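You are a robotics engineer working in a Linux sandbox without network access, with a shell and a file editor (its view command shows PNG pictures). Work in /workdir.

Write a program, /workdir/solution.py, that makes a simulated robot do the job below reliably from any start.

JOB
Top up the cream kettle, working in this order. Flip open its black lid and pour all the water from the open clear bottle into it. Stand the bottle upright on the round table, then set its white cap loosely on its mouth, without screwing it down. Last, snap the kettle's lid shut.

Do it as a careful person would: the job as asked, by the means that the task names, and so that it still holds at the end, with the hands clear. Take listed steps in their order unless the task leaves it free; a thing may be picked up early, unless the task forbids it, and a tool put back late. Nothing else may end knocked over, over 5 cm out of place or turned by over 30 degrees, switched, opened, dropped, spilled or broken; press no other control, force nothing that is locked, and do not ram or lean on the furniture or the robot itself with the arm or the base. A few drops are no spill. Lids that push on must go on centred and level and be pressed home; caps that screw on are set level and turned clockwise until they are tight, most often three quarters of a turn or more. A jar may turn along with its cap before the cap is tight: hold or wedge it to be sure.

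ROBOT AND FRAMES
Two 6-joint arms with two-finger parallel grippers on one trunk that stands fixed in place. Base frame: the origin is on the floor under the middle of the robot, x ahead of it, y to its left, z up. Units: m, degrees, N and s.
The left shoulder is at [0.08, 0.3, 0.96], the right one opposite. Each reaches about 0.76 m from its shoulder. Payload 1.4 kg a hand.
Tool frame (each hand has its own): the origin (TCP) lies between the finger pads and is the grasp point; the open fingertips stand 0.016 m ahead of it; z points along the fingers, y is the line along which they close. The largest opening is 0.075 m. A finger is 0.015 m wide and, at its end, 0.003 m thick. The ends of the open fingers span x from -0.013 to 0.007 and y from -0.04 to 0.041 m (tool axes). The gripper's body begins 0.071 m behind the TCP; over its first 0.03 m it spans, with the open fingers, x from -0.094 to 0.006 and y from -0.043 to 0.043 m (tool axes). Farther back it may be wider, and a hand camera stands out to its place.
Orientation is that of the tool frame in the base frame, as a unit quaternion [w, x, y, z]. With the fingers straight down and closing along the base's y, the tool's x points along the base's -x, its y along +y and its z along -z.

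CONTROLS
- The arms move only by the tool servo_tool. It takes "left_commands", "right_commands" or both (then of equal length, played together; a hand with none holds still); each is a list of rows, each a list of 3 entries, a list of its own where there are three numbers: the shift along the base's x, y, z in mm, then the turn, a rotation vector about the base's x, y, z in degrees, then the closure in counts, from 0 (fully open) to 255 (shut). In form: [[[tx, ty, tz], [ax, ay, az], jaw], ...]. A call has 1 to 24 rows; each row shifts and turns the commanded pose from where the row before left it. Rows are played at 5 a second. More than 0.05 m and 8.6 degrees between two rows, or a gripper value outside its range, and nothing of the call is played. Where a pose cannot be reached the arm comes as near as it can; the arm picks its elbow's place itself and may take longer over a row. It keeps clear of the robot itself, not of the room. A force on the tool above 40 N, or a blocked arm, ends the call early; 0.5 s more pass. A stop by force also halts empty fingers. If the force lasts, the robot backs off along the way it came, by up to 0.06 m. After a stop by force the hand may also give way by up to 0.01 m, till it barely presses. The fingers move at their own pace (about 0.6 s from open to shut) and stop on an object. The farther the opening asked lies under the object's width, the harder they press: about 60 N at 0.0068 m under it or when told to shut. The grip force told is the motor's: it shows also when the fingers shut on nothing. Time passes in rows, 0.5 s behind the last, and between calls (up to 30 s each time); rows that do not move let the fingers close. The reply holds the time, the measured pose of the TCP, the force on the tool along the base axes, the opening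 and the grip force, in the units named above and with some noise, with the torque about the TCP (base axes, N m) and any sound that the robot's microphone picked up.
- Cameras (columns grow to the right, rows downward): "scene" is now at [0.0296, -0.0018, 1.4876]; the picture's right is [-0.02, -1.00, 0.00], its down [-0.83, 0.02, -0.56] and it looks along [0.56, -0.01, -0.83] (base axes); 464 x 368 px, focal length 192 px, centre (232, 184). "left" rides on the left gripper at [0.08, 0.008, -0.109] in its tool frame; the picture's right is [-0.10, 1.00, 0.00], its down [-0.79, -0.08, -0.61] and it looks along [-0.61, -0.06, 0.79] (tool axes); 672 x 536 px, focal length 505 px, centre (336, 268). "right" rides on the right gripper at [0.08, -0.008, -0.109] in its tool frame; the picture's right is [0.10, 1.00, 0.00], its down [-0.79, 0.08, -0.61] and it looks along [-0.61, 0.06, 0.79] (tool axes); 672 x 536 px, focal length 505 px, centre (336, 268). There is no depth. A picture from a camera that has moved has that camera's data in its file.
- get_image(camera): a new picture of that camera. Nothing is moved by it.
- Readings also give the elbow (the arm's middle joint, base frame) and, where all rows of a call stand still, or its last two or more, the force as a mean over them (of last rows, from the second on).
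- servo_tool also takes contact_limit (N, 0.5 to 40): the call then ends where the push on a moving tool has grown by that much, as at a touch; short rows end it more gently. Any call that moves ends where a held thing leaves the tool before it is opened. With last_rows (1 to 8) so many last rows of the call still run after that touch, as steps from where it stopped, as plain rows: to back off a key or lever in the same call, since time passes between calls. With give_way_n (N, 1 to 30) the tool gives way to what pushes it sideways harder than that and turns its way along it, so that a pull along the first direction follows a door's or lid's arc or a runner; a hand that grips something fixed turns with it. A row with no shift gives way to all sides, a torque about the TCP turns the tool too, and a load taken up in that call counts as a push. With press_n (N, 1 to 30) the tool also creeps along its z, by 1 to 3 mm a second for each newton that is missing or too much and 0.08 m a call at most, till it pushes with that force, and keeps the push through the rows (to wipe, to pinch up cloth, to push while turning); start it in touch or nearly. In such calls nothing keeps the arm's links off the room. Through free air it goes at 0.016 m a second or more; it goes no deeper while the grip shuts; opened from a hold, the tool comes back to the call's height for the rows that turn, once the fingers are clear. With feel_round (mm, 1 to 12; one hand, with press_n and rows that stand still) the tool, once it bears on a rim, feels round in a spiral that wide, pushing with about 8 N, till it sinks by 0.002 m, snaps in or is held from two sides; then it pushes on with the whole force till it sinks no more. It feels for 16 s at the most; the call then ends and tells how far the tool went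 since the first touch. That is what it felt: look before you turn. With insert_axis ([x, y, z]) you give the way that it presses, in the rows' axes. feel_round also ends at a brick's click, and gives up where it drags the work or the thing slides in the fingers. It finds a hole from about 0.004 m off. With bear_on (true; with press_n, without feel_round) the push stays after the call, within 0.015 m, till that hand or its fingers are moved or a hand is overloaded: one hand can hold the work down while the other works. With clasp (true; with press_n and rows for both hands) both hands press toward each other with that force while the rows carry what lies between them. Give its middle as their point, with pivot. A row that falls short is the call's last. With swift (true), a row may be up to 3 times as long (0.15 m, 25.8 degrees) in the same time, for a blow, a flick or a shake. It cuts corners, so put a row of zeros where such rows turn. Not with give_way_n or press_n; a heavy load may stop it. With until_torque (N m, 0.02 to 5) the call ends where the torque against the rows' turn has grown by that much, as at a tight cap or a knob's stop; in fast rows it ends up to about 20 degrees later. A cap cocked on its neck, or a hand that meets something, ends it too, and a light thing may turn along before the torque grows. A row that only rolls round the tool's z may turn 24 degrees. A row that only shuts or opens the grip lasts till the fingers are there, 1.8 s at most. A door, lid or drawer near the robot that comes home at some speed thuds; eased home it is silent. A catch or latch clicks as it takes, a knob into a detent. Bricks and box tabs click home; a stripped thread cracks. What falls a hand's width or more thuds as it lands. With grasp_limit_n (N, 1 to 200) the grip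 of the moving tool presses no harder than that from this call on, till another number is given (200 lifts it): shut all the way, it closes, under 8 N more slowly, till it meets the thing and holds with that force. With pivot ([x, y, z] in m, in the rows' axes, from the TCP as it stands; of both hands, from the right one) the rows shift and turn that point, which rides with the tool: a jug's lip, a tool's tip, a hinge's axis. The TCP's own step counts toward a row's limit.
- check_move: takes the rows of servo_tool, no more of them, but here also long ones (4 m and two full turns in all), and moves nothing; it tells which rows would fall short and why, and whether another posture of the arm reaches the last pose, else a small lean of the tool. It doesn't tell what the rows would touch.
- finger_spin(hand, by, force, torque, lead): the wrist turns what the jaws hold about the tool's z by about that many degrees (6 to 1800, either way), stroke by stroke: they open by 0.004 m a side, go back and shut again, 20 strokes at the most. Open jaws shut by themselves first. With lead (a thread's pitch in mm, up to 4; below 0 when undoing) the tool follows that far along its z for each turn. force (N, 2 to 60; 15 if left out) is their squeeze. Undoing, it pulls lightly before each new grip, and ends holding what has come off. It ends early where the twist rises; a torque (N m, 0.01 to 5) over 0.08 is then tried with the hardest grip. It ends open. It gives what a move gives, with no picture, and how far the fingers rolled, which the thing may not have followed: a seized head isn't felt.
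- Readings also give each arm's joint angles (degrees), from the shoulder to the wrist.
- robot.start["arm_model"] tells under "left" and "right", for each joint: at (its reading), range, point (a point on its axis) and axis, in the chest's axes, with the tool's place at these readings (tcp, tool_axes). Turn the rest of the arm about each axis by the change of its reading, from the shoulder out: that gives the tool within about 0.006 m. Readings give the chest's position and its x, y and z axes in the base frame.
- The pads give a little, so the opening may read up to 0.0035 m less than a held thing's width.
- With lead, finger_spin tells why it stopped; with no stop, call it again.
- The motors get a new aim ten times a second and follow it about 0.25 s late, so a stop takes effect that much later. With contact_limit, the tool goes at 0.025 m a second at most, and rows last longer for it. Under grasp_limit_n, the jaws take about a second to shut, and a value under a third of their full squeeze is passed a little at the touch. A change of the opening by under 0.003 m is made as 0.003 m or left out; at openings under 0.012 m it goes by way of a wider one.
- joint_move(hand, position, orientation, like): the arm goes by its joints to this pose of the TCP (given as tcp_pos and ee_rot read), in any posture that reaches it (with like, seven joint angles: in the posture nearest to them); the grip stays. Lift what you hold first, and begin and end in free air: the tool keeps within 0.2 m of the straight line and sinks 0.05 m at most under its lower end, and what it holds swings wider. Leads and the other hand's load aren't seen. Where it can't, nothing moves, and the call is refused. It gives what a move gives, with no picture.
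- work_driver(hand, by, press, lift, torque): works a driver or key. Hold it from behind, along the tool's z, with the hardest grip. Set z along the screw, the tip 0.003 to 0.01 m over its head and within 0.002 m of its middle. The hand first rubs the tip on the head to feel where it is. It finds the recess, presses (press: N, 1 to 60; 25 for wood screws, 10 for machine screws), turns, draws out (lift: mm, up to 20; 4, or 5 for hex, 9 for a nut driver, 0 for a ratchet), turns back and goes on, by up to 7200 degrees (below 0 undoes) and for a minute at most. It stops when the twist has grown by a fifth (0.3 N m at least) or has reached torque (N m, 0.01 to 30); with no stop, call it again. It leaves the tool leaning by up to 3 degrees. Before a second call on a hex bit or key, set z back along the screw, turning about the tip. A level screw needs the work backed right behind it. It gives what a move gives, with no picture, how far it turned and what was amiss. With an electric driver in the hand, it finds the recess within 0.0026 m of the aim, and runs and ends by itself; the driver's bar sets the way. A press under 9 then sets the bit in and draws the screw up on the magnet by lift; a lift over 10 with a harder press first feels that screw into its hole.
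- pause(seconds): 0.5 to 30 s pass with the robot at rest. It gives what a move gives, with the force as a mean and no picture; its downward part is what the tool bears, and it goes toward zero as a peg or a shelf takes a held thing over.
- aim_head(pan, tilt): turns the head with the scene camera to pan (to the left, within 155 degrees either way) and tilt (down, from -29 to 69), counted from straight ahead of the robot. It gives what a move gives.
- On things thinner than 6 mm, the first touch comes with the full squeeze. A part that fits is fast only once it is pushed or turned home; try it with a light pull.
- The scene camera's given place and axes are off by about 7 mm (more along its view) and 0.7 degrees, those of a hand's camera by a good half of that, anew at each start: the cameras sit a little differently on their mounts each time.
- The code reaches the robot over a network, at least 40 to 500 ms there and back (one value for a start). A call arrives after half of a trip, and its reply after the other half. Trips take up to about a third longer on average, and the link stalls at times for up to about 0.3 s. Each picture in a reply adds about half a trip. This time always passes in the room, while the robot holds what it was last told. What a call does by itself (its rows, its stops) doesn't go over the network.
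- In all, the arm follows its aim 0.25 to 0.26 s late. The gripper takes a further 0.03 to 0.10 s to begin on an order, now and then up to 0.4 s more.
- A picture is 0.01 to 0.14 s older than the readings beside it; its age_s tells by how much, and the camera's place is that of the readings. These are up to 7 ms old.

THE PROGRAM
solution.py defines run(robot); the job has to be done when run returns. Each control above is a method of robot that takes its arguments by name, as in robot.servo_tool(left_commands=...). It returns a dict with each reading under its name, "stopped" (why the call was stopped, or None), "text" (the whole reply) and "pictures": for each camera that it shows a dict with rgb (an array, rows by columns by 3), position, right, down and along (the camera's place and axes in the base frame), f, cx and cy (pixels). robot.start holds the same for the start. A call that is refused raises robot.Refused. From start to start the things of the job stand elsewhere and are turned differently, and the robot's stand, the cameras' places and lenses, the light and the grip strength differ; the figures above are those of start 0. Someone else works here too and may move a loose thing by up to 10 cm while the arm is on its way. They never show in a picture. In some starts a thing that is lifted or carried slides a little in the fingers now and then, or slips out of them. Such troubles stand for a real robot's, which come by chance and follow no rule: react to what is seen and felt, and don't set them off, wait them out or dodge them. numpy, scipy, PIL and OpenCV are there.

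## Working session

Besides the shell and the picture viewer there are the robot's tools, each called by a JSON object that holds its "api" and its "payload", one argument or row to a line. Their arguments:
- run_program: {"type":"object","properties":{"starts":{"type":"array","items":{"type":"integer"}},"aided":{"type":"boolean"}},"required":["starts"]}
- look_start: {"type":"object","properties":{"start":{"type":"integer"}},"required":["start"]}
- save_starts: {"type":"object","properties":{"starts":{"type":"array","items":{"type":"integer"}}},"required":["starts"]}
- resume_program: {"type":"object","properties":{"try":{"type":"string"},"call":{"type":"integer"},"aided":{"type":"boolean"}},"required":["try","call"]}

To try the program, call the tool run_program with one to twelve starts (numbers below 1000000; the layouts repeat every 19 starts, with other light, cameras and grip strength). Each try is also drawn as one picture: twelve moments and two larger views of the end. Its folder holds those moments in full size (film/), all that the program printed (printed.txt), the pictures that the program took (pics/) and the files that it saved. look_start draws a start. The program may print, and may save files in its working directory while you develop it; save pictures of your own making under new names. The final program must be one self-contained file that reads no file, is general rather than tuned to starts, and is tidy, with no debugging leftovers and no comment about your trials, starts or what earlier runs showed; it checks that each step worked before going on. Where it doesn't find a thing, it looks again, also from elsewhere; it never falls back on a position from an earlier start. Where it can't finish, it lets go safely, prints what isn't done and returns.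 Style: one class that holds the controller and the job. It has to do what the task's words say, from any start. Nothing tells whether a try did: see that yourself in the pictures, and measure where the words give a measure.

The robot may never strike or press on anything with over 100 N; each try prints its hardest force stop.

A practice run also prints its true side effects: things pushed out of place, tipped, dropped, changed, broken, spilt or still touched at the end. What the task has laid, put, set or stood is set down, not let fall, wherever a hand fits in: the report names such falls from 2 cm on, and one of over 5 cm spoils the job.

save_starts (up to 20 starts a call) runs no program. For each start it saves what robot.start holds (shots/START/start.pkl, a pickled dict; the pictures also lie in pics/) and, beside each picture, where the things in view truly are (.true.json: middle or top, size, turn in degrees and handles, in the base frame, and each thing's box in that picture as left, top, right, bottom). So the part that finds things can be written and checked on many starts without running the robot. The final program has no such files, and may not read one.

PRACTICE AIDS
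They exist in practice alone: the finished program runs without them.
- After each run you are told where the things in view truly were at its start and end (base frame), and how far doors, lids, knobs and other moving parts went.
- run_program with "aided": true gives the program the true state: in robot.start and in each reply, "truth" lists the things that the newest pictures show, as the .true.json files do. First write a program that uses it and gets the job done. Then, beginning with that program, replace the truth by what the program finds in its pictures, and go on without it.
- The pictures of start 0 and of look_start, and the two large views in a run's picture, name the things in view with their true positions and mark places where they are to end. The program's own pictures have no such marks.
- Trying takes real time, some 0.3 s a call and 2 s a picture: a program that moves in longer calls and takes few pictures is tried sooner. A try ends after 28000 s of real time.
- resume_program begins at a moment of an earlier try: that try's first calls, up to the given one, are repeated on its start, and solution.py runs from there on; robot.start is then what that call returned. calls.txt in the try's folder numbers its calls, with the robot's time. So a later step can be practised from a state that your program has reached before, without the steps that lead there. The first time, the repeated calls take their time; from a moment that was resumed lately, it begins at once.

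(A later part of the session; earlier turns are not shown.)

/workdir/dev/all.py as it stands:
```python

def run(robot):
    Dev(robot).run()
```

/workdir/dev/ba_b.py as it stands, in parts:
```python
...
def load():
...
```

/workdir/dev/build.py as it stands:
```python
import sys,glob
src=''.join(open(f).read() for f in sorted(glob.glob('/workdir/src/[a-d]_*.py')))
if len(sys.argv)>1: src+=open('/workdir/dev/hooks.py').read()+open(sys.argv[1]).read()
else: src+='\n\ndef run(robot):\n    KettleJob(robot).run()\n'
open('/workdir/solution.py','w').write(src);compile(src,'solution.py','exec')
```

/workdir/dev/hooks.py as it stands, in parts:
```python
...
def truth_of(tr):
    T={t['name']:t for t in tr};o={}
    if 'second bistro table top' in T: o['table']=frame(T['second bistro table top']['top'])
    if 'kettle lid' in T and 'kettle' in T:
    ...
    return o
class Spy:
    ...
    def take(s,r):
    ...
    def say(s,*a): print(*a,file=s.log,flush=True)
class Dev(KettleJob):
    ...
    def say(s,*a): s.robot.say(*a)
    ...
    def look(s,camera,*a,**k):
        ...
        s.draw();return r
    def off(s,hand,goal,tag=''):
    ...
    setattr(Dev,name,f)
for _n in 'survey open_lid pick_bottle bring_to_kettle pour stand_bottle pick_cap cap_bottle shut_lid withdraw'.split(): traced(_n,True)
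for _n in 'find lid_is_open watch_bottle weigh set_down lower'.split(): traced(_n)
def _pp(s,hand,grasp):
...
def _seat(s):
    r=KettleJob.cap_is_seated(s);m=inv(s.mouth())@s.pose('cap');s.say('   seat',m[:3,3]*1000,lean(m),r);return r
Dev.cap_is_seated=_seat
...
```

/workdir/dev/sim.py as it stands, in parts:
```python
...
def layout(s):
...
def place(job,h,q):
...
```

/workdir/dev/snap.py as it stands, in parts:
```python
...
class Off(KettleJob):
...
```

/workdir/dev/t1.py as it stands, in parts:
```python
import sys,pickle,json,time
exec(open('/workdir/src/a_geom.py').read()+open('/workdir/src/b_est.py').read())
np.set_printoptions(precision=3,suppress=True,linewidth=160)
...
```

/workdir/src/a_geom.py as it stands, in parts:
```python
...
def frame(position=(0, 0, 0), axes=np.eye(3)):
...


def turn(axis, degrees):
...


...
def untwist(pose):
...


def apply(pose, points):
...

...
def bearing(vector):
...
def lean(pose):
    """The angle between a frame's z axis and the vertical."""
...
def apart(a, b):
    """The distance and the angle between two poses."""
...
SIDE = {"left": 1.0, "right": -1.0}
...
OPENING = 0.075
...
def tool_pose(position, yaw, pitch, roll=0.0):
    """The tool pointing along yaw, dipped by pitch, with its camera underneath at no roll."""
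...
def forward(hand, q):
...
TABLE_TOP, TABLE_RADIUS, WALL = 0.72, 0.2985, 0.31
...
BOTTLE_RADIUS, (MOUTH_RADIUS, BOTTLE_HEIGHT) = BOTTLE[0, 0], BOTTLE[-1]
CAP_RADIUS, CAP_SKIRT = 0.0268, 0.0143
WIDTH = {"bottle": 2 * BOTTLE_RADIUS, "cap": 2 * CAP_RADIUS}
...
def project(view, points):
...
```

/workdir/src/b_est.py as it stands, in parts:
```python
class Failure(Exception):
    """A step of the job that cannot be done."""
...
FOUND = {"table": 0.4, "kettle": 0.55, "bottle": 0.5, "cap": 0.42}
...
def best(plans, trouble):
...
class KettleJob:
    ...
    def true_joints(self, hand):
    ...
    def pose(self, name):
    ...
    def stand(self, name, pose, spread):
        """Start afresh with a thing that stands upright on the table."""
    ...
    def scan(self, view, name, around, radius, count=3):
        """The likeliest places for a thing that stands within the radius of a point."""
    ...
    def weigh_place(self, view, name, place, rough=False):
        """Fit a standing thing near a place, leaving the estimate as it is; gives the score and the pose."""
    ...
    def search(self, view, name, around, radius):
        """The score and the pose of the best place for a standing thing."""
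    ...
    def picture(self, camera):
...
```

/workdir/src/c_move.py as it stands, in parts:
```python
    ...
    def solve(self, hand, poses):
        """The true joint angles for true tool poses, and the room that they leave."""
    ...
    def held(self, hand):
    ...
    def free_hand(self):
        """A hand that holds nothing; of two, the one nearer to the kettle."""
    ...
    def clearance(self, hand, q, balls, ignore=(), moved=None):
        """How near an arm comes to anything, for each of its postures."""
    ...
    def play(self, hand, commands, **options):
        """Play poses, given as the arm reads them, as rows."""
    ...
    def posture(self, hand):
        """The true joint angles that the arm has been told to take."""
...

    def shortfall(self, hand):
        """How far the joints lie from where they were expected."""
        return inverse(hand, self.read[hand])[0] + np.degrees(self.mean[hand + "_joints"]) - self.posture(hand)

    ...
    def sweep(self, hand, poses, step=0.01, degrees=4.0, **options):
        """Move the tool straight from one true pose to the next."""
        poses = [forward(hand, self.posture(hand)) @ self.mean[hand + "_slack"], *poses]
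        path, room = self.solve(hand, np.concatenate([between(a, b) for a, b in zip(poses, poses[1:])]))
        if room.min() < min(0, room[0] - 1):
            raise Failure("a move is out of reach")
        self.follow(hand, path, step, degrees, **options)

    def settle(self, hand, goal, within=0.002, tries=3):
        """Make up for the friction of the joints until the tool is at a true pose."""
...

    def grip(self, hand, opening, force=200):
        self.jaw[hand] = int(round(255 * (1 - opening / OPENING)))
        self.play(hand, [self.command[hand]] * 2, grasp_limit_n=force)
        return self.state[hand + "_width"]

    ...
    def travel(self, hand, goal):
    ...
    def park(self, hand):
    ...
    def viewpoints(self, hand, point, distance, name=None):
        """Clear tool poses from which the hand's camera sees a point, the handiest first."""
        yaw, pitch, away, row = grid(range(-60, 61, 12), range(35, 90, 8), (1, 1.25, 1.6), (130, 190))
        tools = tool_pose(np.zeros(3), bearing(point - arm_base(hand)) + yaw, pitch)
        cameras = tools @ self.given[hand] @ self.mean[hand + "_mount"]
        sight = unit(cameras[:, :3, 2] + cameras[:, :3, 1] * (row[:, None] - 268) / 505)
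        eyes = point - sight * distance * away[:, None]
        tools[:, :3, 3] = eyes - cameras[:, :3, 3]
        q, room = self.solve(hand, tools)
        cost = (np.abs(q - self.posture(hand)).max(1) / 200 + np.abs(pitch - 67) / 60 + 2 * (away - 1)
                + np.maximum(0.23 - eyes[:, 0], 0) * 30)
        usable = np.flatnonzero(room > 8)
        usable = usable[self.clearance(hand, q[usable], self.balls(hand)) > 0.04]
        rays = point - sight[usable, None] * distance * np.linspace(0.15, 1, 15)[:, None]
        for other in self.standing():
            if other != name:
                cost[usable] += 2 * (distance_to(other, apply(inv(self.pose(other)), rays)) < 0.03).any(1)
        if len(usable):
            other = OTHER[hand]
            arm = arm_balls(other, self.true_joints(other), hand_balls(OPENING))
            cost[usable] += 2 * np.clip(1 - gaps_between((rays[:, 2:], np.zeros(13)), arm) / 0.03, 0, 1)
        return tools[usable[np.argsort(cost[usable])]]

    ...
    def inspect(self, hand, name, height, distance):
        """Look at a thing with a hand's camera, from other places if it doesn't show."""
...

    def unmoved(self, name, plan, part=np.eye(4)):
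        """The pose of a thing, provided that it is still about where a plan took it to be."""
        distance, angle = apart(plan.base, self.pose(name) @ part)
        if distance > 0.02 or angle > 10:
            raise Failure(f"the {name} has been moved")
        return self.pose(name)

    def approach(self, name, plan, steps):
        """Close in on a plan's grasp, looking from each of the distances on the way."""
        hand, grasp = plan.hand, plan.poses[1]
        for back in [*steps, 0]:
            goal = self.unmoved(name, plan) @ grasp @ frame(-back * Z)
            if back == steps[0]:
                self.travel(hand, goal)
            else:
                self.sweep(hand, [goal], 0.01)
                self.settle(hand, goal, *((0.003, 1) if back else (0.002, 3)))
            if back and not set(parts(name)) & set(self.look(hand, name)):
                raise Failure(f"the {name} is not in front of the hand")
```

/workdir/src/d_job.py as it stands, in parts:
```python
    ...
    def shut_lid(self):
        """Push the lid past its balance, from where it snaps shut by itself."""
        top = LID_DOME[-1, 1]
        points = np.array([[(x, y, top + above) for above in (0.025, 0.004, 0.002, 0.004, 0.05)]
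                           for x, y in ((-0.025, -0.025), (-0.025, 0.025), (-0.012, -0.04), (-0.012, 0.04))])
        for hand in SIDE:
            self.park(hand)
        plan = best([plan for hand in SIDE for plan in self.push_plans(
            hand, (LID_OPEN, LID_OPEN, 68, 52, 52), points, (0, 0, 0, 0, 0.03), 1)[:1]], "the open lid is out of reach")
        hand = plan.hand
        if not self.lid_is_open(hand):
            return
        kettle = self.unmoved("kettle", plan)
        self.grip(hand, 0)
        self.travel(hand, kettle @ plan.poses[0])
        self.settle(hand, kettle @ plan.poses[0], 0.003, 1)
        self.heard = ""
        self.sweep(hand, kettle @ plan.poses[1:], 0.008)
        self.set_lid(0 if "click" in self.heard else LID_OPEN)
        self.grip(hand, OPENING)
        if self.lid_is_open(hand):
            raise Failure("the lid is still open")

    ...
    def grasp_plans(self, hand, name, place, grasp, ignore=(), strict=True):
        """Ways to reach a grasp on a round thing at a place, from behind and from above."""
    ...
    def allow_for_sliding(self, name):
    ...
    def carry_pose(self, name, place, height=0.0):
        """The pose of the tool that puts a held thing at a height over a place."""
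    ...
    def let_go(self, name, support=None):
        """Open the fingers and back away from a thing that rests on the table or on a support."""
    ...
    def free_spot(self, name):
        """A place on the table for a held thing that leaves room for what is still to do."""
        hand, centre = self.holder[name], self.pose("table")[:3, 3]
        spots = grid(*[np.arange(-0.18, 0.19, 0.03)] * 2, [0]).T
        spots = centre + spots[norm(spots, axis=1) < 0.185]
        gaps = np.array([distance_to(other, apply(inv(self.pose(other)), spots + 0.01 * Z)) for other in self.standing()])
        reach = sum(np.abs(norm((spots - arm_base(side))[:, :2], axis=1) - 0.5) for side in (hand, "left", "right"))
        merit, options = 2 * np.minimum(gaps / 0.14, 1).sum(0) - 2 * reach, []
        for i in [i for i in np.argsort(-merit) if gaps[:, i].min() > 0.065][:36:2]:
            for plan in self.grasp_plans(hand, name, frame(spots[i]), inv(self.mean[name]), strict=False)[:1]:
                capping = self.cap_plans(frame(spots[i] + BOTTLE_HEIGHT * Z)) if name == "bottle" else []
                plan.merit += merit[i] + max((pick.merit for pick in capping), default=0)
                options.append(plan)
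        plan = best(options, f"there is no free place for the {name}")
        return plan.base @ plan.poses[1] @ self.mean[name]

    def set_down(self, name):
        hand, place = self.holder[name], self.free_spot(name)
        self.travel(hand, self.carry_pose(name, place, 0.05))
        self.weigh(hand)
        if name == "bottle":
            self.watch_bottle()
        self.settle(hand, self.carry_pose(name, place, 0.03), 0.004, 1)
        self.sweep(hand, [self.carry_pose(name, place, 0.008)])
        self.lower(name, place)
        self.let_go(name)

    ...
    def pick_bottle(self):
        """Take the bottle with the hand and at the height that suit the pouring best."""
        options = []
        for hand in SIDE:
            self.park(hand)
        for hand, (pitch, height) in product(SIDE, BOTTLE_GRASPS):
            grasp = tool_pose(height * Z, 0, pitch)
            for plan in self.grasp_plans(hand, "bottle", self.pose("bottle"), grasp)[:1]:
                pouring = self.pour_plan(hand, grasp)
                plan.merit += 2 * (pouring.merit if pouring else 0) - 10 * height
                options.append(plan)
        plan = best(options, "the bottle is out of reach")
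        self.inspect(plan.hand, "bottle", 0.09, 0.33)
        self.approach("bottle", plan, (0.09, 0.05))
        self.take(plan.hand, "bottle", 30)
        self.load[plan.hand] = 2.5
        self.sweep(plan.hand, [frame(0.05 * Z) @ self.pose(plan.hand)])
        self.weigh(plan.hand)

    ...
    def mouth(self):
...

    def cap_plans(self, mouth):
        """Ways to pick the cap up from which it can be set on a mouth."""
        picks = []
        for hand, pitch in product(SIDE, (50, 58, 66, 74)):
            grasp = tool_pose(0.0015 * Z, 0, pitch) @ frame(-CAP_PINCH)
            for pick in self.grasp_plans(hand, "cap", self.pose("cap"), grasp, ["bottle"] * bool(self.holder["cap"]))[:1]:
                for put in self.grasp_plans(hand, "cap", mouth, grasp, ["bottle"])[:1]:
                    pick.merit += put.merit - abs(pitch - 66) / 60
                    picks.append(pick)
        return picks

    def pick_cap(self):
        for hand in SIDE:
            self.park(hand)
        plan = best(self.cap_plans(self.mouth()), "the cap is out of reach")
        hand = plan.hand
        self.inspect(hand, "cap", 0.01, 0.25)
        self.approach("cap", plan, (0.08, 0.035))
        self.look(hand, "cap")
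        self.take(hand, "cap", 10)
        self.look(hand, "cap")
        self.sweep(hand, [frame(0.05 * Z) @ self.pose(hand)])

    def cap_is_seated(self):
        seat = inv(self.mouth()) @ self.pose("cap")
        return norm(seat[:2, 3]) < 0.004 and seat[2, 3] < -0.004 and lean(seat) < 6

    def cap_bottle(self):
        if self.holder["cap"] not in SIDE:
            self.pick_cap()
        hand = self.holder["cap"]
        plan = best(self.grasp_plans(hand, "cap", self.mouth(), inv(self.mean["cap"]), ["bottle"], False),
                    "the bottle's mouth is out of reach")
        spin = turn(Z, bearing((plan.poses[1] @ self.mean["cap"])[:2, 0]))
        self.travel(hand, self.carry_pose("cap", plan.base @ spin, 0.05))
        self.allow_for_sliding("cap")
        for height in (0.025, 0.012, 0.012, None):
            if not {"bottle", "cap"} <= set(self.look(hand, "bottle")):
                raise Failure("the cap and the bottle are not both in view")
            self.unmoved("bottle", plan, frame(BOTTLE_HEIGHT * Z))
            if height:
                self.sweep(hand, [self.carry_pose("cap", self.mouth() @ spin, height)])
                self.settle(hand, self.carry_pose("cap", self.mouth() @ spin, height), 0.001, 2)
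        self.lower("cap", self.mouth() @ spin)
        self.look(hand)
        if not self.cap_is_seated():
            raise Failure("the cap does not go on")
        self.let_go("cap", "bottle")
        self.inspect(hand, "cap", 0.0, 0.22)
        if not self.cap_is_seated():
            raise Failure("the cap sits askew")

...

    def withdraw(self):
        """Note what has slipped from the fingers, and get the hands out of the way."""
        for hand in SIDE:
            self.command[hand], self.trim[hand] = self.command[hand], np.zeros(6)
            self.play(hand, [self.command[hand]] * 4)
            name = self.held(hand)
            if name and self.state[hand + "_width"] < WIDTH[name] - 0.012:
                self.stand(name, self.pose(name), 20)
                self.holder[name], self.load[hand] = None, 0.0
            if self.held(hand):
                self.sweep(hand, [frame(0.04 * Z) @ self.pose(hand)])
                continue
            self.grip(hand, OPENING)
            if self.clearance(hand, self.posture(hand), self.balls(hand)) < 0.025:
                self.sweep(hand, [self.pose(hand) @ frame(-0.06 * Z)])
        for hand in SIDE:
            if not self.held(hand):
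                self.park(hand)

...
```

View /tmp/g.png

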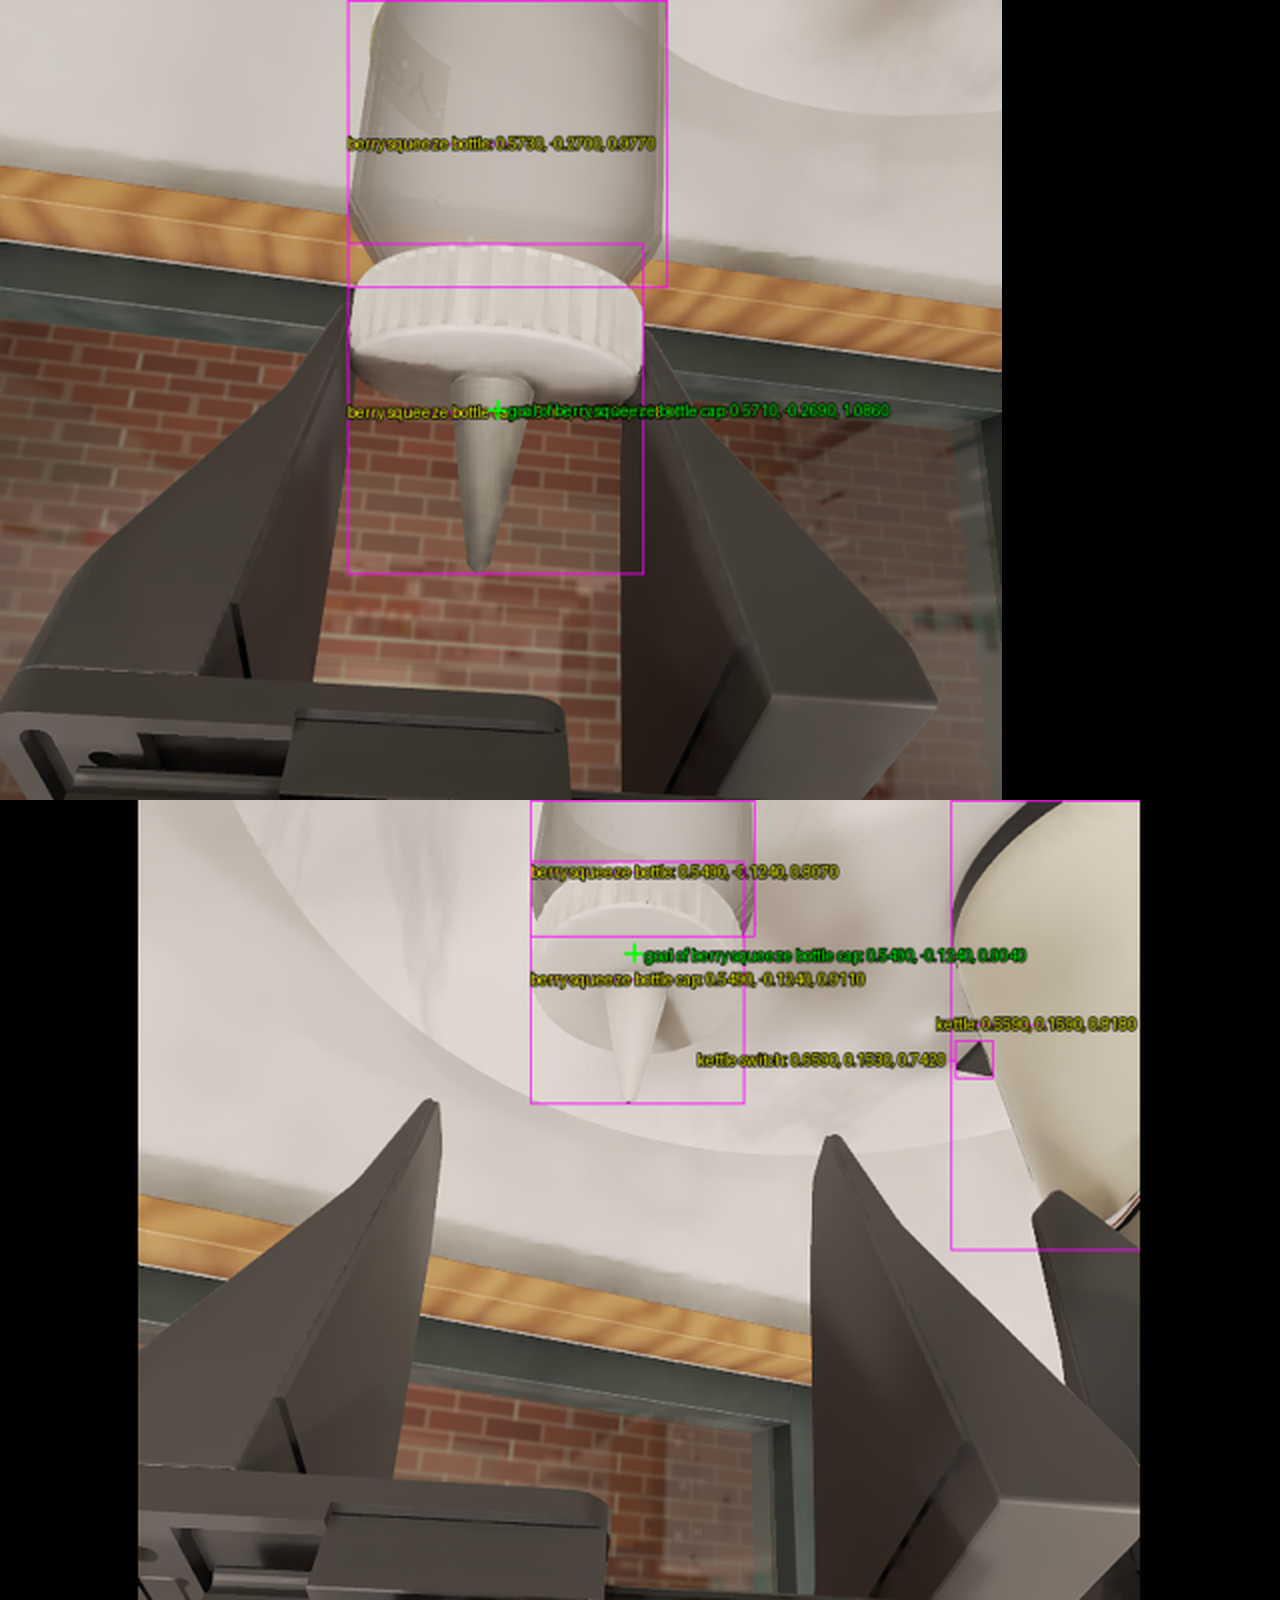

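```bash
cd /workdir/dev; cat t3.py; cat > t5.py <<'EOF'
from snap import *
f=sys.argv[1]
j=Off('/workdir/runs/'+f+'.pkl');tr=truth_of(j.truth)
v=j.picture(j.cam);j.known=[]
for name in FOUND:
    around=(0.6,0,0) if name=='table' else j.mean['table'][:3,3]
    c=j.scan(v,name,around,.3,6)
    r=[j.weigh_place(v,name,p) for p in c]
    print(name,[(round(float(s),2),((p[:2,3]-tr[name][:2,3])*1000).round().tolist()) for s,p in r])
    s,p=max(r[:3],key=lambda x:x[0]);j.stand(name,p,15)
print(j.weigh_place(v,'cap',tr['cap'],True)[0])
im=np.array(j.pic['rgb'],np.uint8);c=project(v,apply(inv(j.pose('scene_camera')),j.mean['table'][:3,3])).astype(int)
cv2.imwrite('/tmp/g.png',cv2.resize(im[c[1]-75:c[1]+75,c[0]-75:c[0]+75,::-1],None,fx=6,fy=6,interpolation=cv2.INTER_CUBIC))
EOF
python3 t5.py 015_start5/snap_008
```

```text
from sim import *
for s in range(19):
    st=pickle.load(open(f'/workdir/shots/{s}/start.pkl','rb'));tr=layout(s)
    j=KettleJob(SimpleNamespace(start=st,get_image=lambda camera:st));v=j.picture('scene');t=time.time();o=[]
    for n in ('table','kettle','bottle','cap'):
        c=(.6,0,.72) if n=='table' else j.mean['table'][:3,3]
        rs=sorted([j.weigh_place(v,n,p) for p in j.scan(v,n,c,.3)],key=lambda r:-r[0])
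        j.stand(n,rs[0][1],15)
        if n=='kettle': j.put('lid',np.eye(4),[0]*6)
        o.append(n+' '+' '.join('%.2f/%d'%(r[0],1000*apart(r[1],tr[n])[0] if n in tr else -1) for r in rs[:3 if n in('cap','bottle') else 2]))
    print(s,' | '.join(o),'%.1fs'%(time.time()-t))
table [(0.77, [-9.0, -2.0]), (0.45, [6.0, -8.0]), (0.27, [231.0, 41.0]), (0.21, [211.0, 140.0]), (0.26, [-19.0, -17.0]), (0.23, [-202.0, 22.0])]
kettle [(0.73, [-6.0, -2.0]), (0.57, [-6.0, -2.0]), (0.47, [-5.0, -1.0]), (0.48, [-5.0, -1.0]), (0.44, [-5.0, -0.0]), (0.45, [-7.0, -1.0])]
bottle [(0.59, [-7.0, -0.0]), (0.37, [-39.0, 8.0]), (0.27, [-140.0, 340.0]), (0.3, [55.0, -23.0]), (0.24, [-144.0, -66.0]), (0.39, [39.0, 360.0])]
cap [(0.33, [140.0, 100.0]), (0.24, [-77.0, 36.0]), (0.23, [-4.0, -3.0]), (0.23, [225.0, 81.0]), (0.29, [-56.0, 8.0]), (0.14, [299.0, 249.0])]
0.23531276244434537
```

View /tmp/g.png

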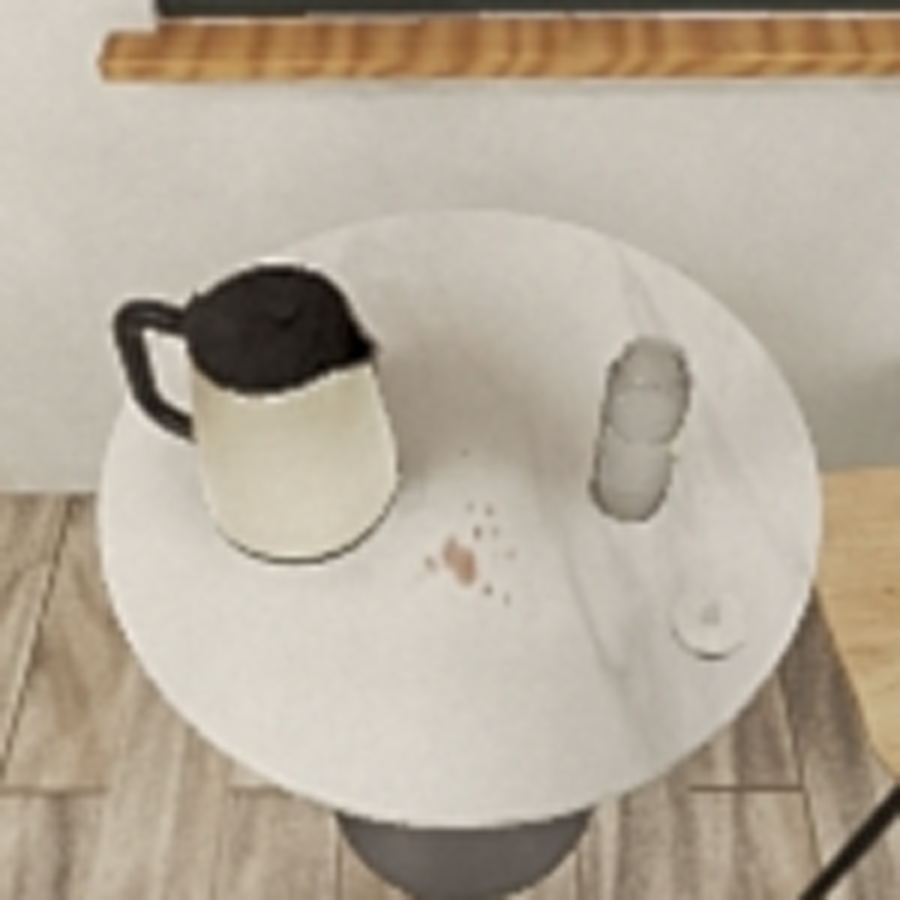

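```bash
cd /workdir; awk '/^#115 /,/^#139 /' runs/015_start5/trace.txt | cut -c1-150 | grep -v look; grep -A14 "above after" runs/014_start5/trace.txt | cut -c1-150;  awk '/^#10[4-9] /,/above after/' runs/014_start5/trace.txt | cut -c1-150 | grep -v look | head -30
```

```text
#115 t216.6 servo_tool right n15 p[ 0.54  -0.089  0.972] F[-7.8 -3.4 -3.3] T[ 0.03 -0.05  0.05] w0.0541 g10.0   
#116 pic right
#117 t218.8 servo_tool right n5 p[ 0.54  -0.088  0.942] F[4.8 1.8 1.4] T[ 0.02  0.09 -0.01] w0.0541 g9.6   
   off before [ 2.84  -0.941  1.753 -0.392  0.665 -0.036] base [-0.955 -1.458 -2.997]
#118 t220.0 servo_tool right n3 p[ 0.54  -0.086  0.942] F[ 0.8  0.9 -0.6] T[-0.03  0.04  0.05] w0.0541 g10.0   
#119 t221.2 servo_tool right n3 p[ 0.542 -0.085  0.943] F[3.5 1.2 0.1] T[0.   0.   0.08] w0.0541 g9.5   
   off after [ 0.284  0.621  3.214  0.098 -0.078  0.121] base [ 1.113  1.152 -2.869]
#120 pic right
#121 t223.2 servo_tool right n4 p[ 0.542 -0.085  0.935] F[4.2 1.7 0.8] T[-0.03  0.02  0.04] w0.0541 g9.7   
   off before [-2.541  0.709 -0.594  0.032 -0.173  0.132] base [1.388 1.389 1.859]
#122 t224.4 servo_tool right n3 p[ 0.541 -0.086  0.929] F[6.6 3.1 0.6] T[0.02 0.07 0.02] w0.0541 g9.5   
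#123 t225.6 servo_tool right n3 p[ 0.541 -0.086  0.93 ] F[ 2.9  0.6 -1.4] T[0.08 0.01 0.01] w0.0541 g9.5   
   off after [ 1.617  0.208  2.381  0.118 -0.053  0.108] base [-0.161  0.143 -2.878]
#124 pic right
#125 t227.4 servo_tool right n3 p[ 0.541 -0.086  0.932] F[ 2.   1.3 -1.8] T[ 0.05 -0.02 -0.01] w0.0541 g9.5   
   off before [ 1.085  0.475  0.948  0.085 -0.137  0.083] base [-0.563  0.266 -1.384]
#126 t228.6 servo_tool right n3 p[ 0.541 -0.087  0.932] F[-0.8 -1.3 -2.8] T[ 0.07 -0.05 -0.03] w0.0541 g9.7   
#127 t229.8 servo_tool right n3 p[ 0.542 -0.087  0.937] F[-1.6 -1.2 -2.3] T[ 0.04  0.   -0.01] w0.0541 g9.7   
   off after [-2.4   -0.486 -3.253  0.038 -0.282 -0.162] base [ 0.449 -0.315  4.034]
#128 pic right
>> lower cap
#129 t231.6 servo_tool right n3 p[ 0.543 -0.086  0.934] F[2.5 0.6 0.3] T[-0.04  0.01  0.02] w0.0541 g9.4   
#130 t232.8 servo_tool right n3 p[ 0.543 -0.087  0.932] F[1.8 1.1 1.4] T[-0.05  0.09 -0.03] w0.0541 g9.8   
#131 t234.0 servo_tool right n3 p[ 0.544 -0.087  0.929] F[-4.6 -0.8  0.5] T[ 0.   -0.02 -0.06] w0.0541 g9.8   
#132 t235.2 servo_tool right n3 p[ 0.543 -0.087  0.925] F[ 0.7 -0.2  0.9] T[-0.02  0.08  0.  ] w0.0541 g9.9   
#133 t236.4 servo_tool right n3 p[ 0.543 -0.087  0.921] F[-0.7  0.   0.8] T[-0.01  0.06  0.01] w0.0541 g9.8   
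#134 t237.6 servo_tool right n3 p[ 0.543 -0.087  0.919] F[0.7 1.5 2.9] T[-0.01  0.07 -0.01] w0.0541 g9.9   
#135 t238.8 servo_tool right n3 p[ 0.544 -0.086  0.918] F[-0.5  0.4  1.3] T[-0.04  0.06 -0.04] w0.0541 g9.2   
#136 t240.1 servo_tool right n3 p[ 0.543 -0.086  0.914] F[0.3 0.  1.5] T[-0.02  0.06 -0.01] w0.0541 g10.1   
#137 t241.3 servo_tool right n3 p[ 0.544 -0.086  0.911] F[1.  0.4 2.2] T[-0.03  0.17 -0.04] w0.0541 g9.9   
#138 t242.5 servo_tool right n3 p[ 0.546 -0.086  0.91 ] F[1.1 0.6 3.3] T[ 0.    0.13 -0.01] w0.0541 g9.5   
#139 t243.7 servo_tool right n3 p[ 0.549 -0.084  0.911] F[2.9 1.1 6.1] T[-0.12  0.16  0.02] w0.0541 g9.0   
== above after call 117
#118 t193.0 servo_tool right n3 p[ 0.548 -0.118  0.925] F[0.1 0.3 0.6] T[-0.02  0.03  0.02] w0.0544 g9.5   
#119 t194.2 servo_tool right n3 p[ 0.548 -0.117  0.921] F[-0.7 -0.9 -0.3] T[-0.02  0.07  0.02] w0.0544 g9.3   
#120 t195.4 servo_tool right n3 p[ 0.549 -0.118  0.919] F[4.3 1.4 1.9] T[-0.02  0.06 -0.05] w0.0544 g8.9   
#121 t196.6 servo_tool right n3 p[ 0.548 -0.117  0.913] F[4.9 2.5 1.2] T[-0.03  0.05  0.03] w0.0544 g8.6   
#122 t197.8 servo_tool right n3 p[ 0.548 -0.117  0.909] F[5.4 1.9 1.1] T[0.01 0.09 0.05] w0.0544 g8.9   
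#123 t199.0 servo_tool right n3 p[ 0.548 -0.117  0.909] F[10.4  3.8  3.4] T[-0.05  0.19 -0.01] w0.0544 g9.3   
#124 t200.2 servo_tool right n3 p[ 0.549 -0.117  0.909] F[8.8 3.2 5.8] T[-0.02  0.17 -0.01] w0.0544 g9.3   
#125 t201.6 servo_tool right n4 p[ 0.549 -0.118  0.909] F[ 1.4  1.4 -0.7] T[-0.01  0.03 -0.03] w0.0544 g8.5   
#126 pic right
   look right () table:0.57 kettle:0.76 bottle:0.77 cap:0.53 | jump right 1.0/0.2 | err kettle[-6.  2.  0.] bottle[-7.  3.  0.] cap[-7.  2. -0.] lid 8
rel [[ 1.     0.008 -0.021  0.001]
 [-0.008  1.     0.005  0.   ]
 [ 0.021 -0.004  1.    -0.009]
 [ 0.     0.     0.     1.   ]]
#104 t176.7 servo_tool right n7 p[ 0.416 -0.183  0.783] F[ 0.1 -0.3 -2.2] T[ 0.02 -0.07  0.05] w0.0544 g11.6   
#105 pic right
[[-0.916 -0.001 -0.401  0.005]
 [-0.     1.    -0.002  0.   ]
 [ 0.401 -0.002 -0.916  0.016]
 [ 0.     0.     0.     1.   ]]
#106 t180.6 servo_tool right n14 p[ 0.546 -0.121  0.966] F[-9.1 -3.1 -4.2] T[ 0.   -0.11  0.05] w0.0544 g9.1   
#107 pic right
#108 t182.7 servo_tool right n5 p[ 0.548 -0.12   0.937] F[-3.1 -0.9 -0.3] T[0.   0.01 0.07] w0.0544 g8.6   
   off before [ 2.995 -0.947  5.251 -0.843  0.852 -1.462] base [-0.256 -1.122 -6.01 ]
#109 t183.9 servo_tool right n3 p[ 0.548 -0.12   0.937] F[6.  2.7 1.5] T[0.01 0.05 0.06] w0.0544 g9.0   
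#110 t185.2 servo_tool right n3 p[ 0.549 -0.119  0.939] F[6.8 2.8 1.3] T[0.02 0.01 0.02] w0.0544 g8.7   
   off after [ 1.128 -0.796  3.472  0.038  0.276  0.212] base [ 0.621 -0.625 -3.631]
#111 pic right
#112 t187.1 servo_tool right n4 p[ 0.548 -0.118  0.929] F[6.3 2.9 0.8] T[-0.01  0.06  0.05] w0.0544 g9.3   
   off before [ 0.27  -0.522  0.778 -0.037  0.284  0.265] base [ 0.245 -0.467 -0.82 ]
   off after [ 0.27  -0.522  0.778 -0.037  0.284  0.265] base [ 0.245 -0.467 -0.82 ]
#113 pic right
#114 t188.9 servo_tool right n3 p[ 0.548 -0.118  0.929] F[7.  2.2 0.6] T[-0.01  0.06  0.03] w0.0544 g9.2   
   off before [ 0.361 -0.731  0.829 -0.036  0.326  0.273] base [ 0.261 -0.685 -0.903]
#115 t190.1 servo_tool right n3 p[ 0.548 -0.118  0.929] F[6.9 3.  1.9] T[-0.03  0.06  0.02] w0.0544 g9.4   
#116 t191.3 servo_tool right n3 p[ 0.548 -0.118  0.929] F[5.2 2.6 0.4] T[-0.02  0.04  0.  ] w0.0544 g9.1   
   off after [ 0.603 -0.272  1.34   0.244 -0.092  0.059] base [ 0.085 -0.262 -1.469]
#117 pic right
== above after call 117
```

```bash
cd /workdir; cat > dev/ed.py <<'EOF'
def edit(name,*pairs):
    p='/workdir/src/'+name if '/' not in name else name;s=open(p).read()
    for a,b in zip(pairs[::2],pairs[1::2]):
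        assert s.count(a)==1,(s.count(a),a)
        s=s.replace(a,b)
    open(p,'w').write(s)
def method(name,meth,new):
    import re
    p='/workdir/src/'+name;s=open(p).read()
    m=re.search(r'^    def '+meth+r'\(.*?(?=^    def |^    # ---|^    @|\Z)',s,re.S|re.M);assert m,meth
    tail='\n' if m.end()<len(s) and new else ''
    open(p,'w').write(s[:m.start()]+new.lstrip('\n')+tail+s[m.end():])
EOF
cd dev; python3 - <<'EOF'
from ed import *
edit('a_geom.py','CAP_RADIUS, CAP_SKIRT = 0.0268, 0.0143','CAP_RADIUS, CAP_SKIRT, CAP_SEAT = 0.0268, 0.0143, BOTTLE_HEIGHT - 0.009')
edit('c_move.py','''    def shortfall(self''','''    def aim(self, hand):
        """The true pose that the tool has been told to take."""
        return forward(hand, self.posture(hand)) @ self.mean[hand + "_slack"]

    def shortfall(self''',
'poses = [forward(hand, self.posture(hand)) @ self.mean[hand + "_slack"], *poses]','poses = [self.aim(hand), *poses]',
'''    def grip(self''','''    def nudge(self, hand, shift, spin=np.zeros(3)):
        """Shift and turn the tool's aim a little, along and about the base's axes."""
        aim = self.aim(hand)
        self.sweep(hand, [frame(aim[:3, 3] + shift, Rotation.from_rotvec(spin).as_matrix() @ aim[:3, :3])])

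    def back_off(self, hand):
        """Draw a hand that is close to something back or up, whichever clears it better."""
        balls = self.balls(hand)
        if self.clearance(hand, self.true_joints(hand), balls) < 0.025:
            up, back = np.array([(0.005, 0.07), (0.025, 0.06), (0.045, 0.03), (0.05, 0)][3 * bool(self.held(hand)):]).T
            ways = frame(up[:, None] * Z) @ self.pose(hand) @ frame(-back[:, None] * Z)
            q, room = self.solve(hand, ways)
            if room.max() > 0:
                self.sweep(hand, [ways[np.argmax(self.clearance(hand, q, balls) - (room <= 0))]], 0.012)

    def grip(self''',
'+ np.maximum(0.23 - eyes[:, 0], 0) * 30)','+ 30 * np.maximum([0.23, TABLE_TOP + 0.11] - eyes[:, ::2], 0).sum(1))',
'''    def unmoved(self, name, plan, part=np.eye(4)):''','''    def unmoved(self, name, planned):''',
'apart(plan.base, self.pose(name) @ part)','apart(planned, self.pose(name))',
'self.unmoved(name, plan) @','self.unmoved(name, plan.base) @')
edit('d_job.py','self.unmoved("kettle", plan)','self.unmoved("kettle", plan.base)',
'''self.cap_plans(frame(spots[i] + BOTTLE_HEIGHT * Z))''','''self.cap_plans(frame(spots[i] + CAP_SEAT * Z))''',
'''        self.settle(hand, self.carry_pose(name, place, 0.03), 0.004, 1)
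        self.sweep(hand, [self.carry_pose(name, place, 0.008)])
''','''        self.hover(name, place, 0.012, 0.004)
''',
'grasp = tool_pose(height * Z, 0, pitch)\n','grasp = tool_pose(height * Z, 0, pitch) @ frame(-0.006 * Z)\n',
'''self.cap_plans(self.mouth())''','''self.cap_plans(self.seat())''',
'''    def cap_plans(self, mouth):
        """Ways to pick the cap up from which it can be set on a mouth."""''','''    def cap_plans(self, seat):
        """Ways to pick the cap up from which it can be set on a seat."""''',
'''self.grasp_plans(hand, "cap", mouth, grasp, ["bottle"])''','''self.grasp_plans(hand, "cap", seat, grasp, ["bottle"])''',
''', grasp, ["bottle"] * bool(self.holder["cap"]))[:1]''',''', grasp, ["bottle"] * bool(self.holder["cap"]))[:1]''')
method('d_job.py','lower','''
    def hover(self, name, place, height, within):
        """Bring a held thing down to a height over a place, steering it on the way.

        It never goes back up, as the joints' friction would then throw it off."""
        hand = self.holder[name]
        for _ in range(12):
            goal, tool = self.carry_pose(name, place, height), self.pose(hand)
            shift, spin = goal[:3, 3] - tool[:3, 3], untwist(goal @ inv(tool))[3:]
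            if shift[2] > -0.003 and norm(shift[:2]) < within and norm(spin) < np.radians(1.5):
                break
            self.nudge(hand, np.minimum(shift * [0.9, 0.9, 0.6], [1, 1, 0]), 0.6 * spin)

    def lower(self, name, place):
        """Let a held thing straight down until it sinks no more, and take the pressure off again."""
        hand, stalls, height = self.holder[name], 0, self.pose(name)[2, 3] - place[2, 3]
        while stalls < (2 if height < 0.003 else 4):
            if height < -0.025:
                raise Failure(f"the {name} finds no support")
            self.nudge(hand, -0.004 * Z)
            before, height = height, self.pose(name)[2, 3] - place[2, 3]
            stalls = stalls + 1 if before - height < 0.001 else 0
        self.sweep(hand, [self.pose(hand)])
''')
method('d_job.py','mouth','''
    def seat(self):
        """Where the cap's foot rests when it sits loosely on the bottle."""
        return self.pose("bottle") @ frame(CAP_SEAT * Z)
''')
method('d_job.py','cap_is_seated','''
    def cap_is_seated(self):
        offset = inv(self.seat()) @ self.pose("cap")
        return norm(offset[:2, 3]) < 0.005 and abs(offset[2, 3]) < 0.005 and lean(offset) < 7

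    def put_cap_on(self):
        hand, bottle = self.holder["cap"], self.pose("bottle")
        plan = best(self.grasp_plans(hand, "cap", self.seat(), inv(self.mean["cap"]), ["bottle"], False),
                    "the bottle's mouth is out of reach")
        spin = turn(Z, bearing((plan.poses[1] @ self.mean["cap"])[:2, 0]))
        self.travel(hand, self.carry_pose("cap", self.seat() @ spin, 0.06))
        self.allow_for_sliding("cap")
        for height, within in ((0.036, 0.003), (0.023, 0.0015), (0.015, 0.0007)):
            if not {"bottle", "cap"} <= set(self.look(hand, "bottle")):
                raise Failure("the cap and the bottle are not both in view")
            self.unmoved("bottle", bottle)
            self.hover("cap", self.seat() @ spin, height, within)
        self.lower("cap", self.seat())
        self.look(hand)
        if not self.cap_is_seated():
            raise Failure("the cap does not go on")
''')
method('d_job.py','cap_bottle','''
    def cap_bottle(self):
        """A cap that has gone on is never lifted again: the bottle would come with it."""
        if not self.cap_is_seated():
            if self.holder["cap"] not in SIDE:
                self.pick_cap()
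            self.put_cap_on()
        hand = self.holder["cap"] if self.holder["cap"] in SIDE else self.free_hand()
        if self.held(hand):
            self.let_go("cap", "bottle")
        self.inspect(hand, "cap", 0.0, 0.22)
        if not self.cap_is_seated():
            raise Failure("the cap sits askew")
''')
method('d_job.py','withdraw','''
    def withdraw(self):
        """Note what has slipped from the fingers, and get the hands out of the way."""
        for hand in SIDE:
            self.play(hand, [self.command[hand]] * 4)
            name = self.held(hand)
            if name and self.state[hand + "_width"] < WIDTH[name] - 0.012:
                self.stand(name, self.pose(name), 20)
                self.holder[name], self.load[hand] = None, 0.0
            elif name == "cap" and self.cap_is_seated():
                self.let_go("cap", "bottle")
            if not self.held(hand):
                self.grip(hand, OPENING)
            self.back_off(hand)
        for hand in SIDE:
            if not self.held(hand):
                self.park(hand)
''')
edit('/workdir/dev/hooks.py',"inv(s.mouth())","inv(s.seat())","'find lid_is_open watch_bottle weigh set_down lower'","'find lid_is_open weigh set_down'")
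EOF
cat >> hooks.py <<'EOF'
def _nd(s,hand,shift,*a):
    KettleJob.nudge(s,hand,shift,*a);n=s.held(hand)
    if n=='cap': m=inv(s.seat())@s.pose('cap');s.say('   cap at',m[:3,3]*1000,'%.1f'%lean(m))
    elif n: m=s.pose(n);s.say('   z %.1f lean %.1f'%(1000*(m[2,3]-.72),lean(m)))
Dev.nudge=_nd
EOF
cd ..; python3 dev/build.py dev/all.py
```

```text
(no output)
```

{"api": "run_program", "payload": {
  "starts": [0,3,5,14],
  "aided": true
}}

```text
start 0: the program ran to its end; ended at 538 s after 316 calls; force stops 0; side effects: berry squeeze/cap is still touched; picture: runs/016_start0/film.png
truly, at the start (base frame, m): kettle lid middle [0.533, 0.156, 0.919], turned to -0.0 degrees (shut 0.0, open 82.0); berry squeeze bottle middle [0.57, -0.023, 0.807], turned -56.0 degrees; kettle middle [0.56, 0.148, 0.818], turned -14.0 degrees; second bistro table top top [0.58, -0.05, 0.72], turned 0.0 degrees; berry squeeze bottle cap middle [0.42, -0.086, 0.745], turned 0.0 degrees; kettle switch middle [0.56, 0.049, 0.742], turned to -0.0 degrees (shut 0.0, open 14.0)
truly, at the end (base frame, m): kettle lid middle [0.582, 0.143, 0.976], turned to 81.8 degrees (shut 0.0, open 82.0); berry squeeze bottle middle [0.546, -0.049, 0.81], turned -53.0 degrees; kettle middle [0.56, 0.148, 0.818], turned -14.0 degrees; second bistro table top top [0.58, -0.05, 0.72], turned 0.0 degrees; berry squeeze bottle cap middle [0.529, -0.012, 0.916], turned 5.0 degrees; kettle switch middle [0.56, 0.049, 0.742], turned to 0.0 degrees (shut 0.0, open 14.0)
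truly, parts that move: kettle lid turns from 0 (shut) to 82 (open) degrees: -0 at the start, -0 to 81.9 on the way, 81.8 at the end; kettle switch turns from 0 (shut) to 14 (open) degrees: -0 at the start, -0 to -0 on the way, 0 at the end
Trying to pour the water into the kettle: the left hand has no clear way.
Trying to pour the water into the kettle: the left hand has no clear way.
Trying to pour the water into the kettle: the left hand has no clear way.
Trying to set the cap on the bottle: the cap does not go on.
Trying to set the cap on the bottle: the right hand has no clear way.
Trying to set the cap on the bottle: the right hand has no clear way.
Trying to set the cap on the bottle: the right hand has no clear way.
Trying to set the cap on the bottle: the bottle is not to be found.
Trying to set the cap on the bottle: the bottle is not to be found.
Not done: set the cap on the bottle; shut the kettle's lid.
The hands could not be cleared: the right hand was stopped (stopped in row 13 (right hand): the arm was blocked (hand on something outside); the commanded pose is now the measured one).

start 3: the program ran to its end; ended at 522 s after 231 calls; force stops 0; side effects: none; picture: runs/016_start3/film.png
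truly, at the start (base frame, m): kettle lid middle [0.676, 0.083, 0.919], turned to -0.0 degrees (shut 0.0, open 82.0); berry squeeze bottle middle [0.714, -0.067, 0.807], turned -17.0 degrees; kettle middle [0.671, 0.111, 0.818], turned 101.0 degrees; second bistro table top top [0.58, 0.0, 0.72], turned 0.0 degrees; berry squeeze bottle cap middle [0.572, -0.12, 0.745], turned 0.0 degrees; kettle switch middle [0.761, 0.153, 0.742], turned to -0.0 degrees (shut 0.0, open 14.0)
truly, at the end (base frame, m): kettle lid middle [0.664, 0.135, 0.976], turned to 81.9 degrees (shut 0.0, open 82.0); berry squeeze bottle middle [0.714, -0.067, 0.807], turned -17.0 degrees; kettle middle [0.67, 0.114, 0.818], turned 104.0 degrees; second bistro table top top [0.58, 0.0, 0.72], turned 0.0 degrees; berry squeeze bottle cap middle [0.572, -0.12, 0.745], turned 0.0 degrees
truly, parts that move: kettle lid turns from 0 (shut) to 82 (open) degrees: -0 at the start, -0 to 82 on the way, 81.9 at the end; kettle switch turns from 0 (shut) to 14 (open) degrees: -0 at the start, -0 to -0 on the way, 0 at the end
Trying to open the kettle's lid: the lid has not stayed open.
Trying to open the kettle's lid: the lid has not stayed open.
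Trying to open the kettle's lid: the lid is not to be seen.
Trying to open the kettle's lid: the lid has not stayed open.
Trying to open the kettle's lid: the lid has not stayed open.
Trying to open the kettle's lid: the lid is not to be seen.
Not done: open the kettle's lid; pour the water into the kettle; stand the bottle on the table; set the cap on the bottle; shut the kettle's lid.

start 5: the program ran to its end; ended at 438 s after 268 calls; force stops 0; side effects: berry squeeze tipped; picture: runs/016_start5/film.png
truly, at the start (base frame, m): kettle lid middle [0.551, 0.132, 0.919], turned to -0.0 degrees (shut 0.0, open 82.0); berry squeeze bottle middle [0.538, -0.138, 0.807], turned -5.0 degrees; kettle middle [0.559, 0.159, 0.818], turned 73.0 degrees; second bistro table top top [0.58, 0.0, 0.72], turned 0.0 degrees; berry squeeze bottle cap middle [0.42, -0.186, 0.745], turned 0.0 degrees; kettle switch middle [0.659, 0.153, 0.742], turned to -0.0 degrees (shut 0.0, open 14.0)
truly, at the end (base frame, m): kettle lid middle [0.565, 0.18, 0.976], turned to 81.8 degrees (shut 0.0, open 82.0); berry squeeze bottle middle [0.453, -0.139, 0.75], turned 125.0 degrees; kettle middle [0.559, 0.159, 0.818], turned 73.0 degrees; second bistro table top top [0.58, 0.0, 0.72], turned 0.0 degrees; berry squeeze bottle cap middle [0.55, -0.081, 0.744], turned -88.0 degrees
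truly, parts that move: kettle lid turns from 0 (shut) to 82 (open) degrees: -0 at the start, -0 to 82 on the way, 81.8 at the end; kettle switch turns from 0 (shut) to 14 (open) degrees: -0 at the start, -0 to -0 on the way, 0 at the end
Trying to set the cap on the bottle: the cap does not go on.
Trying to set the cap on the bottle: the cap and the bottle are not both in view.
Trying to set the cap on the bottle: the bottle is not to be found.
Trying to set the cap on the bottle: the cap and the bottle are not both in view.
Trying to set the cap on the bottle: the cap and the bottle are not both in view.
Trying to set the cap on the bottle: the cap and the bottle are not both in view.
Not done: set the cap on the bottle; shut the kettle's lid.

start 14: the program ran to its end; ended at 440 s after 210 calls; force stops 0; side effects: none; picture: runs/016_start14/film.png
truly, at the start (base frame, m): kettle lid middle [0.539, 0.119, 0.919], turned to -0.0 degrees (shut 0.0, open 82.0); berry squeeze bottle middle [0.454, -0.062, 0.807], turned 125.0 degrees; kettle middle [0.518, 0.138, 0.818], turned 139.0 degrees; second bistro table top top [0.53, 0.0, 0.72], turned 0.0 degrees; berry squeeze bottle cap middle [0.37, -0.075, 0.745], turned 0.0 degrees; kettle switch middle [0.563, 0.226, 0.742], turned to -0.0 degrees (shut 0.0, open 14.0)
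truly, at the end (base frame, m): kettle lid middle [0.502, 0.152, 0.976], turned to 82.0 degrees (shut 0.0, open 82.0); berry squeeze bottle middle [0.535, -0.129, 0.807], turned 86.0 degrees; kettle middle [0.519, 0.138, 0.818], turned 139.0 degrees; second bistro table top top [0.53, 0.0, 0.72], turned 0.0 degrees; berry squeeze bottle cap middle [0.37, -0.075, 0.745], turned 0.0 degrees
truly, parts that move: kettle lid turns from 0 (shut) to 82 (open) degrees: -0 at the start, -0 to 82 on the way, 82 at the end; kettle switch turns from 0 (shut) to 14 (open) degrees: -0 at the start, -0 to -0 on the way, 0 at the end
Trying to pour the water into the kettle: the right hand was stopped (stopped in row 3 (right hand): the arm was blocked; the commanded pose is now the measured one).
Trying to pour the water into the kettle: the right hand was stopped (stopped in row 3 (right hand): the arm was blocked; the commanded pose is now the measured one).
Trying to pour the water into the kettle: the right hand was stopped (stopped in row 3 (right hand): the arm was blocked; the commanded pose is now the measured one).
Trying to pour the water into the kettle: the right hand was stopped (stopped in row 6 (right hand): the arm was blocked; the commanded pose is now the measured one).
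Trying to pour the water into the kettle: the right hand was stopped (stopped in row 3 (right hand): the arm was blocked; the commanded pose is now the measured one).
Trying to pour the water into the kettle: the right hand was stopped (stopped in row 6 (right hand): the arm was blocked; the commanded pose is now the measured one).
Not done: pour the water into the kettle; stand the bottle on the table; set the cap on the bottle; shut the kettle's lid.
```

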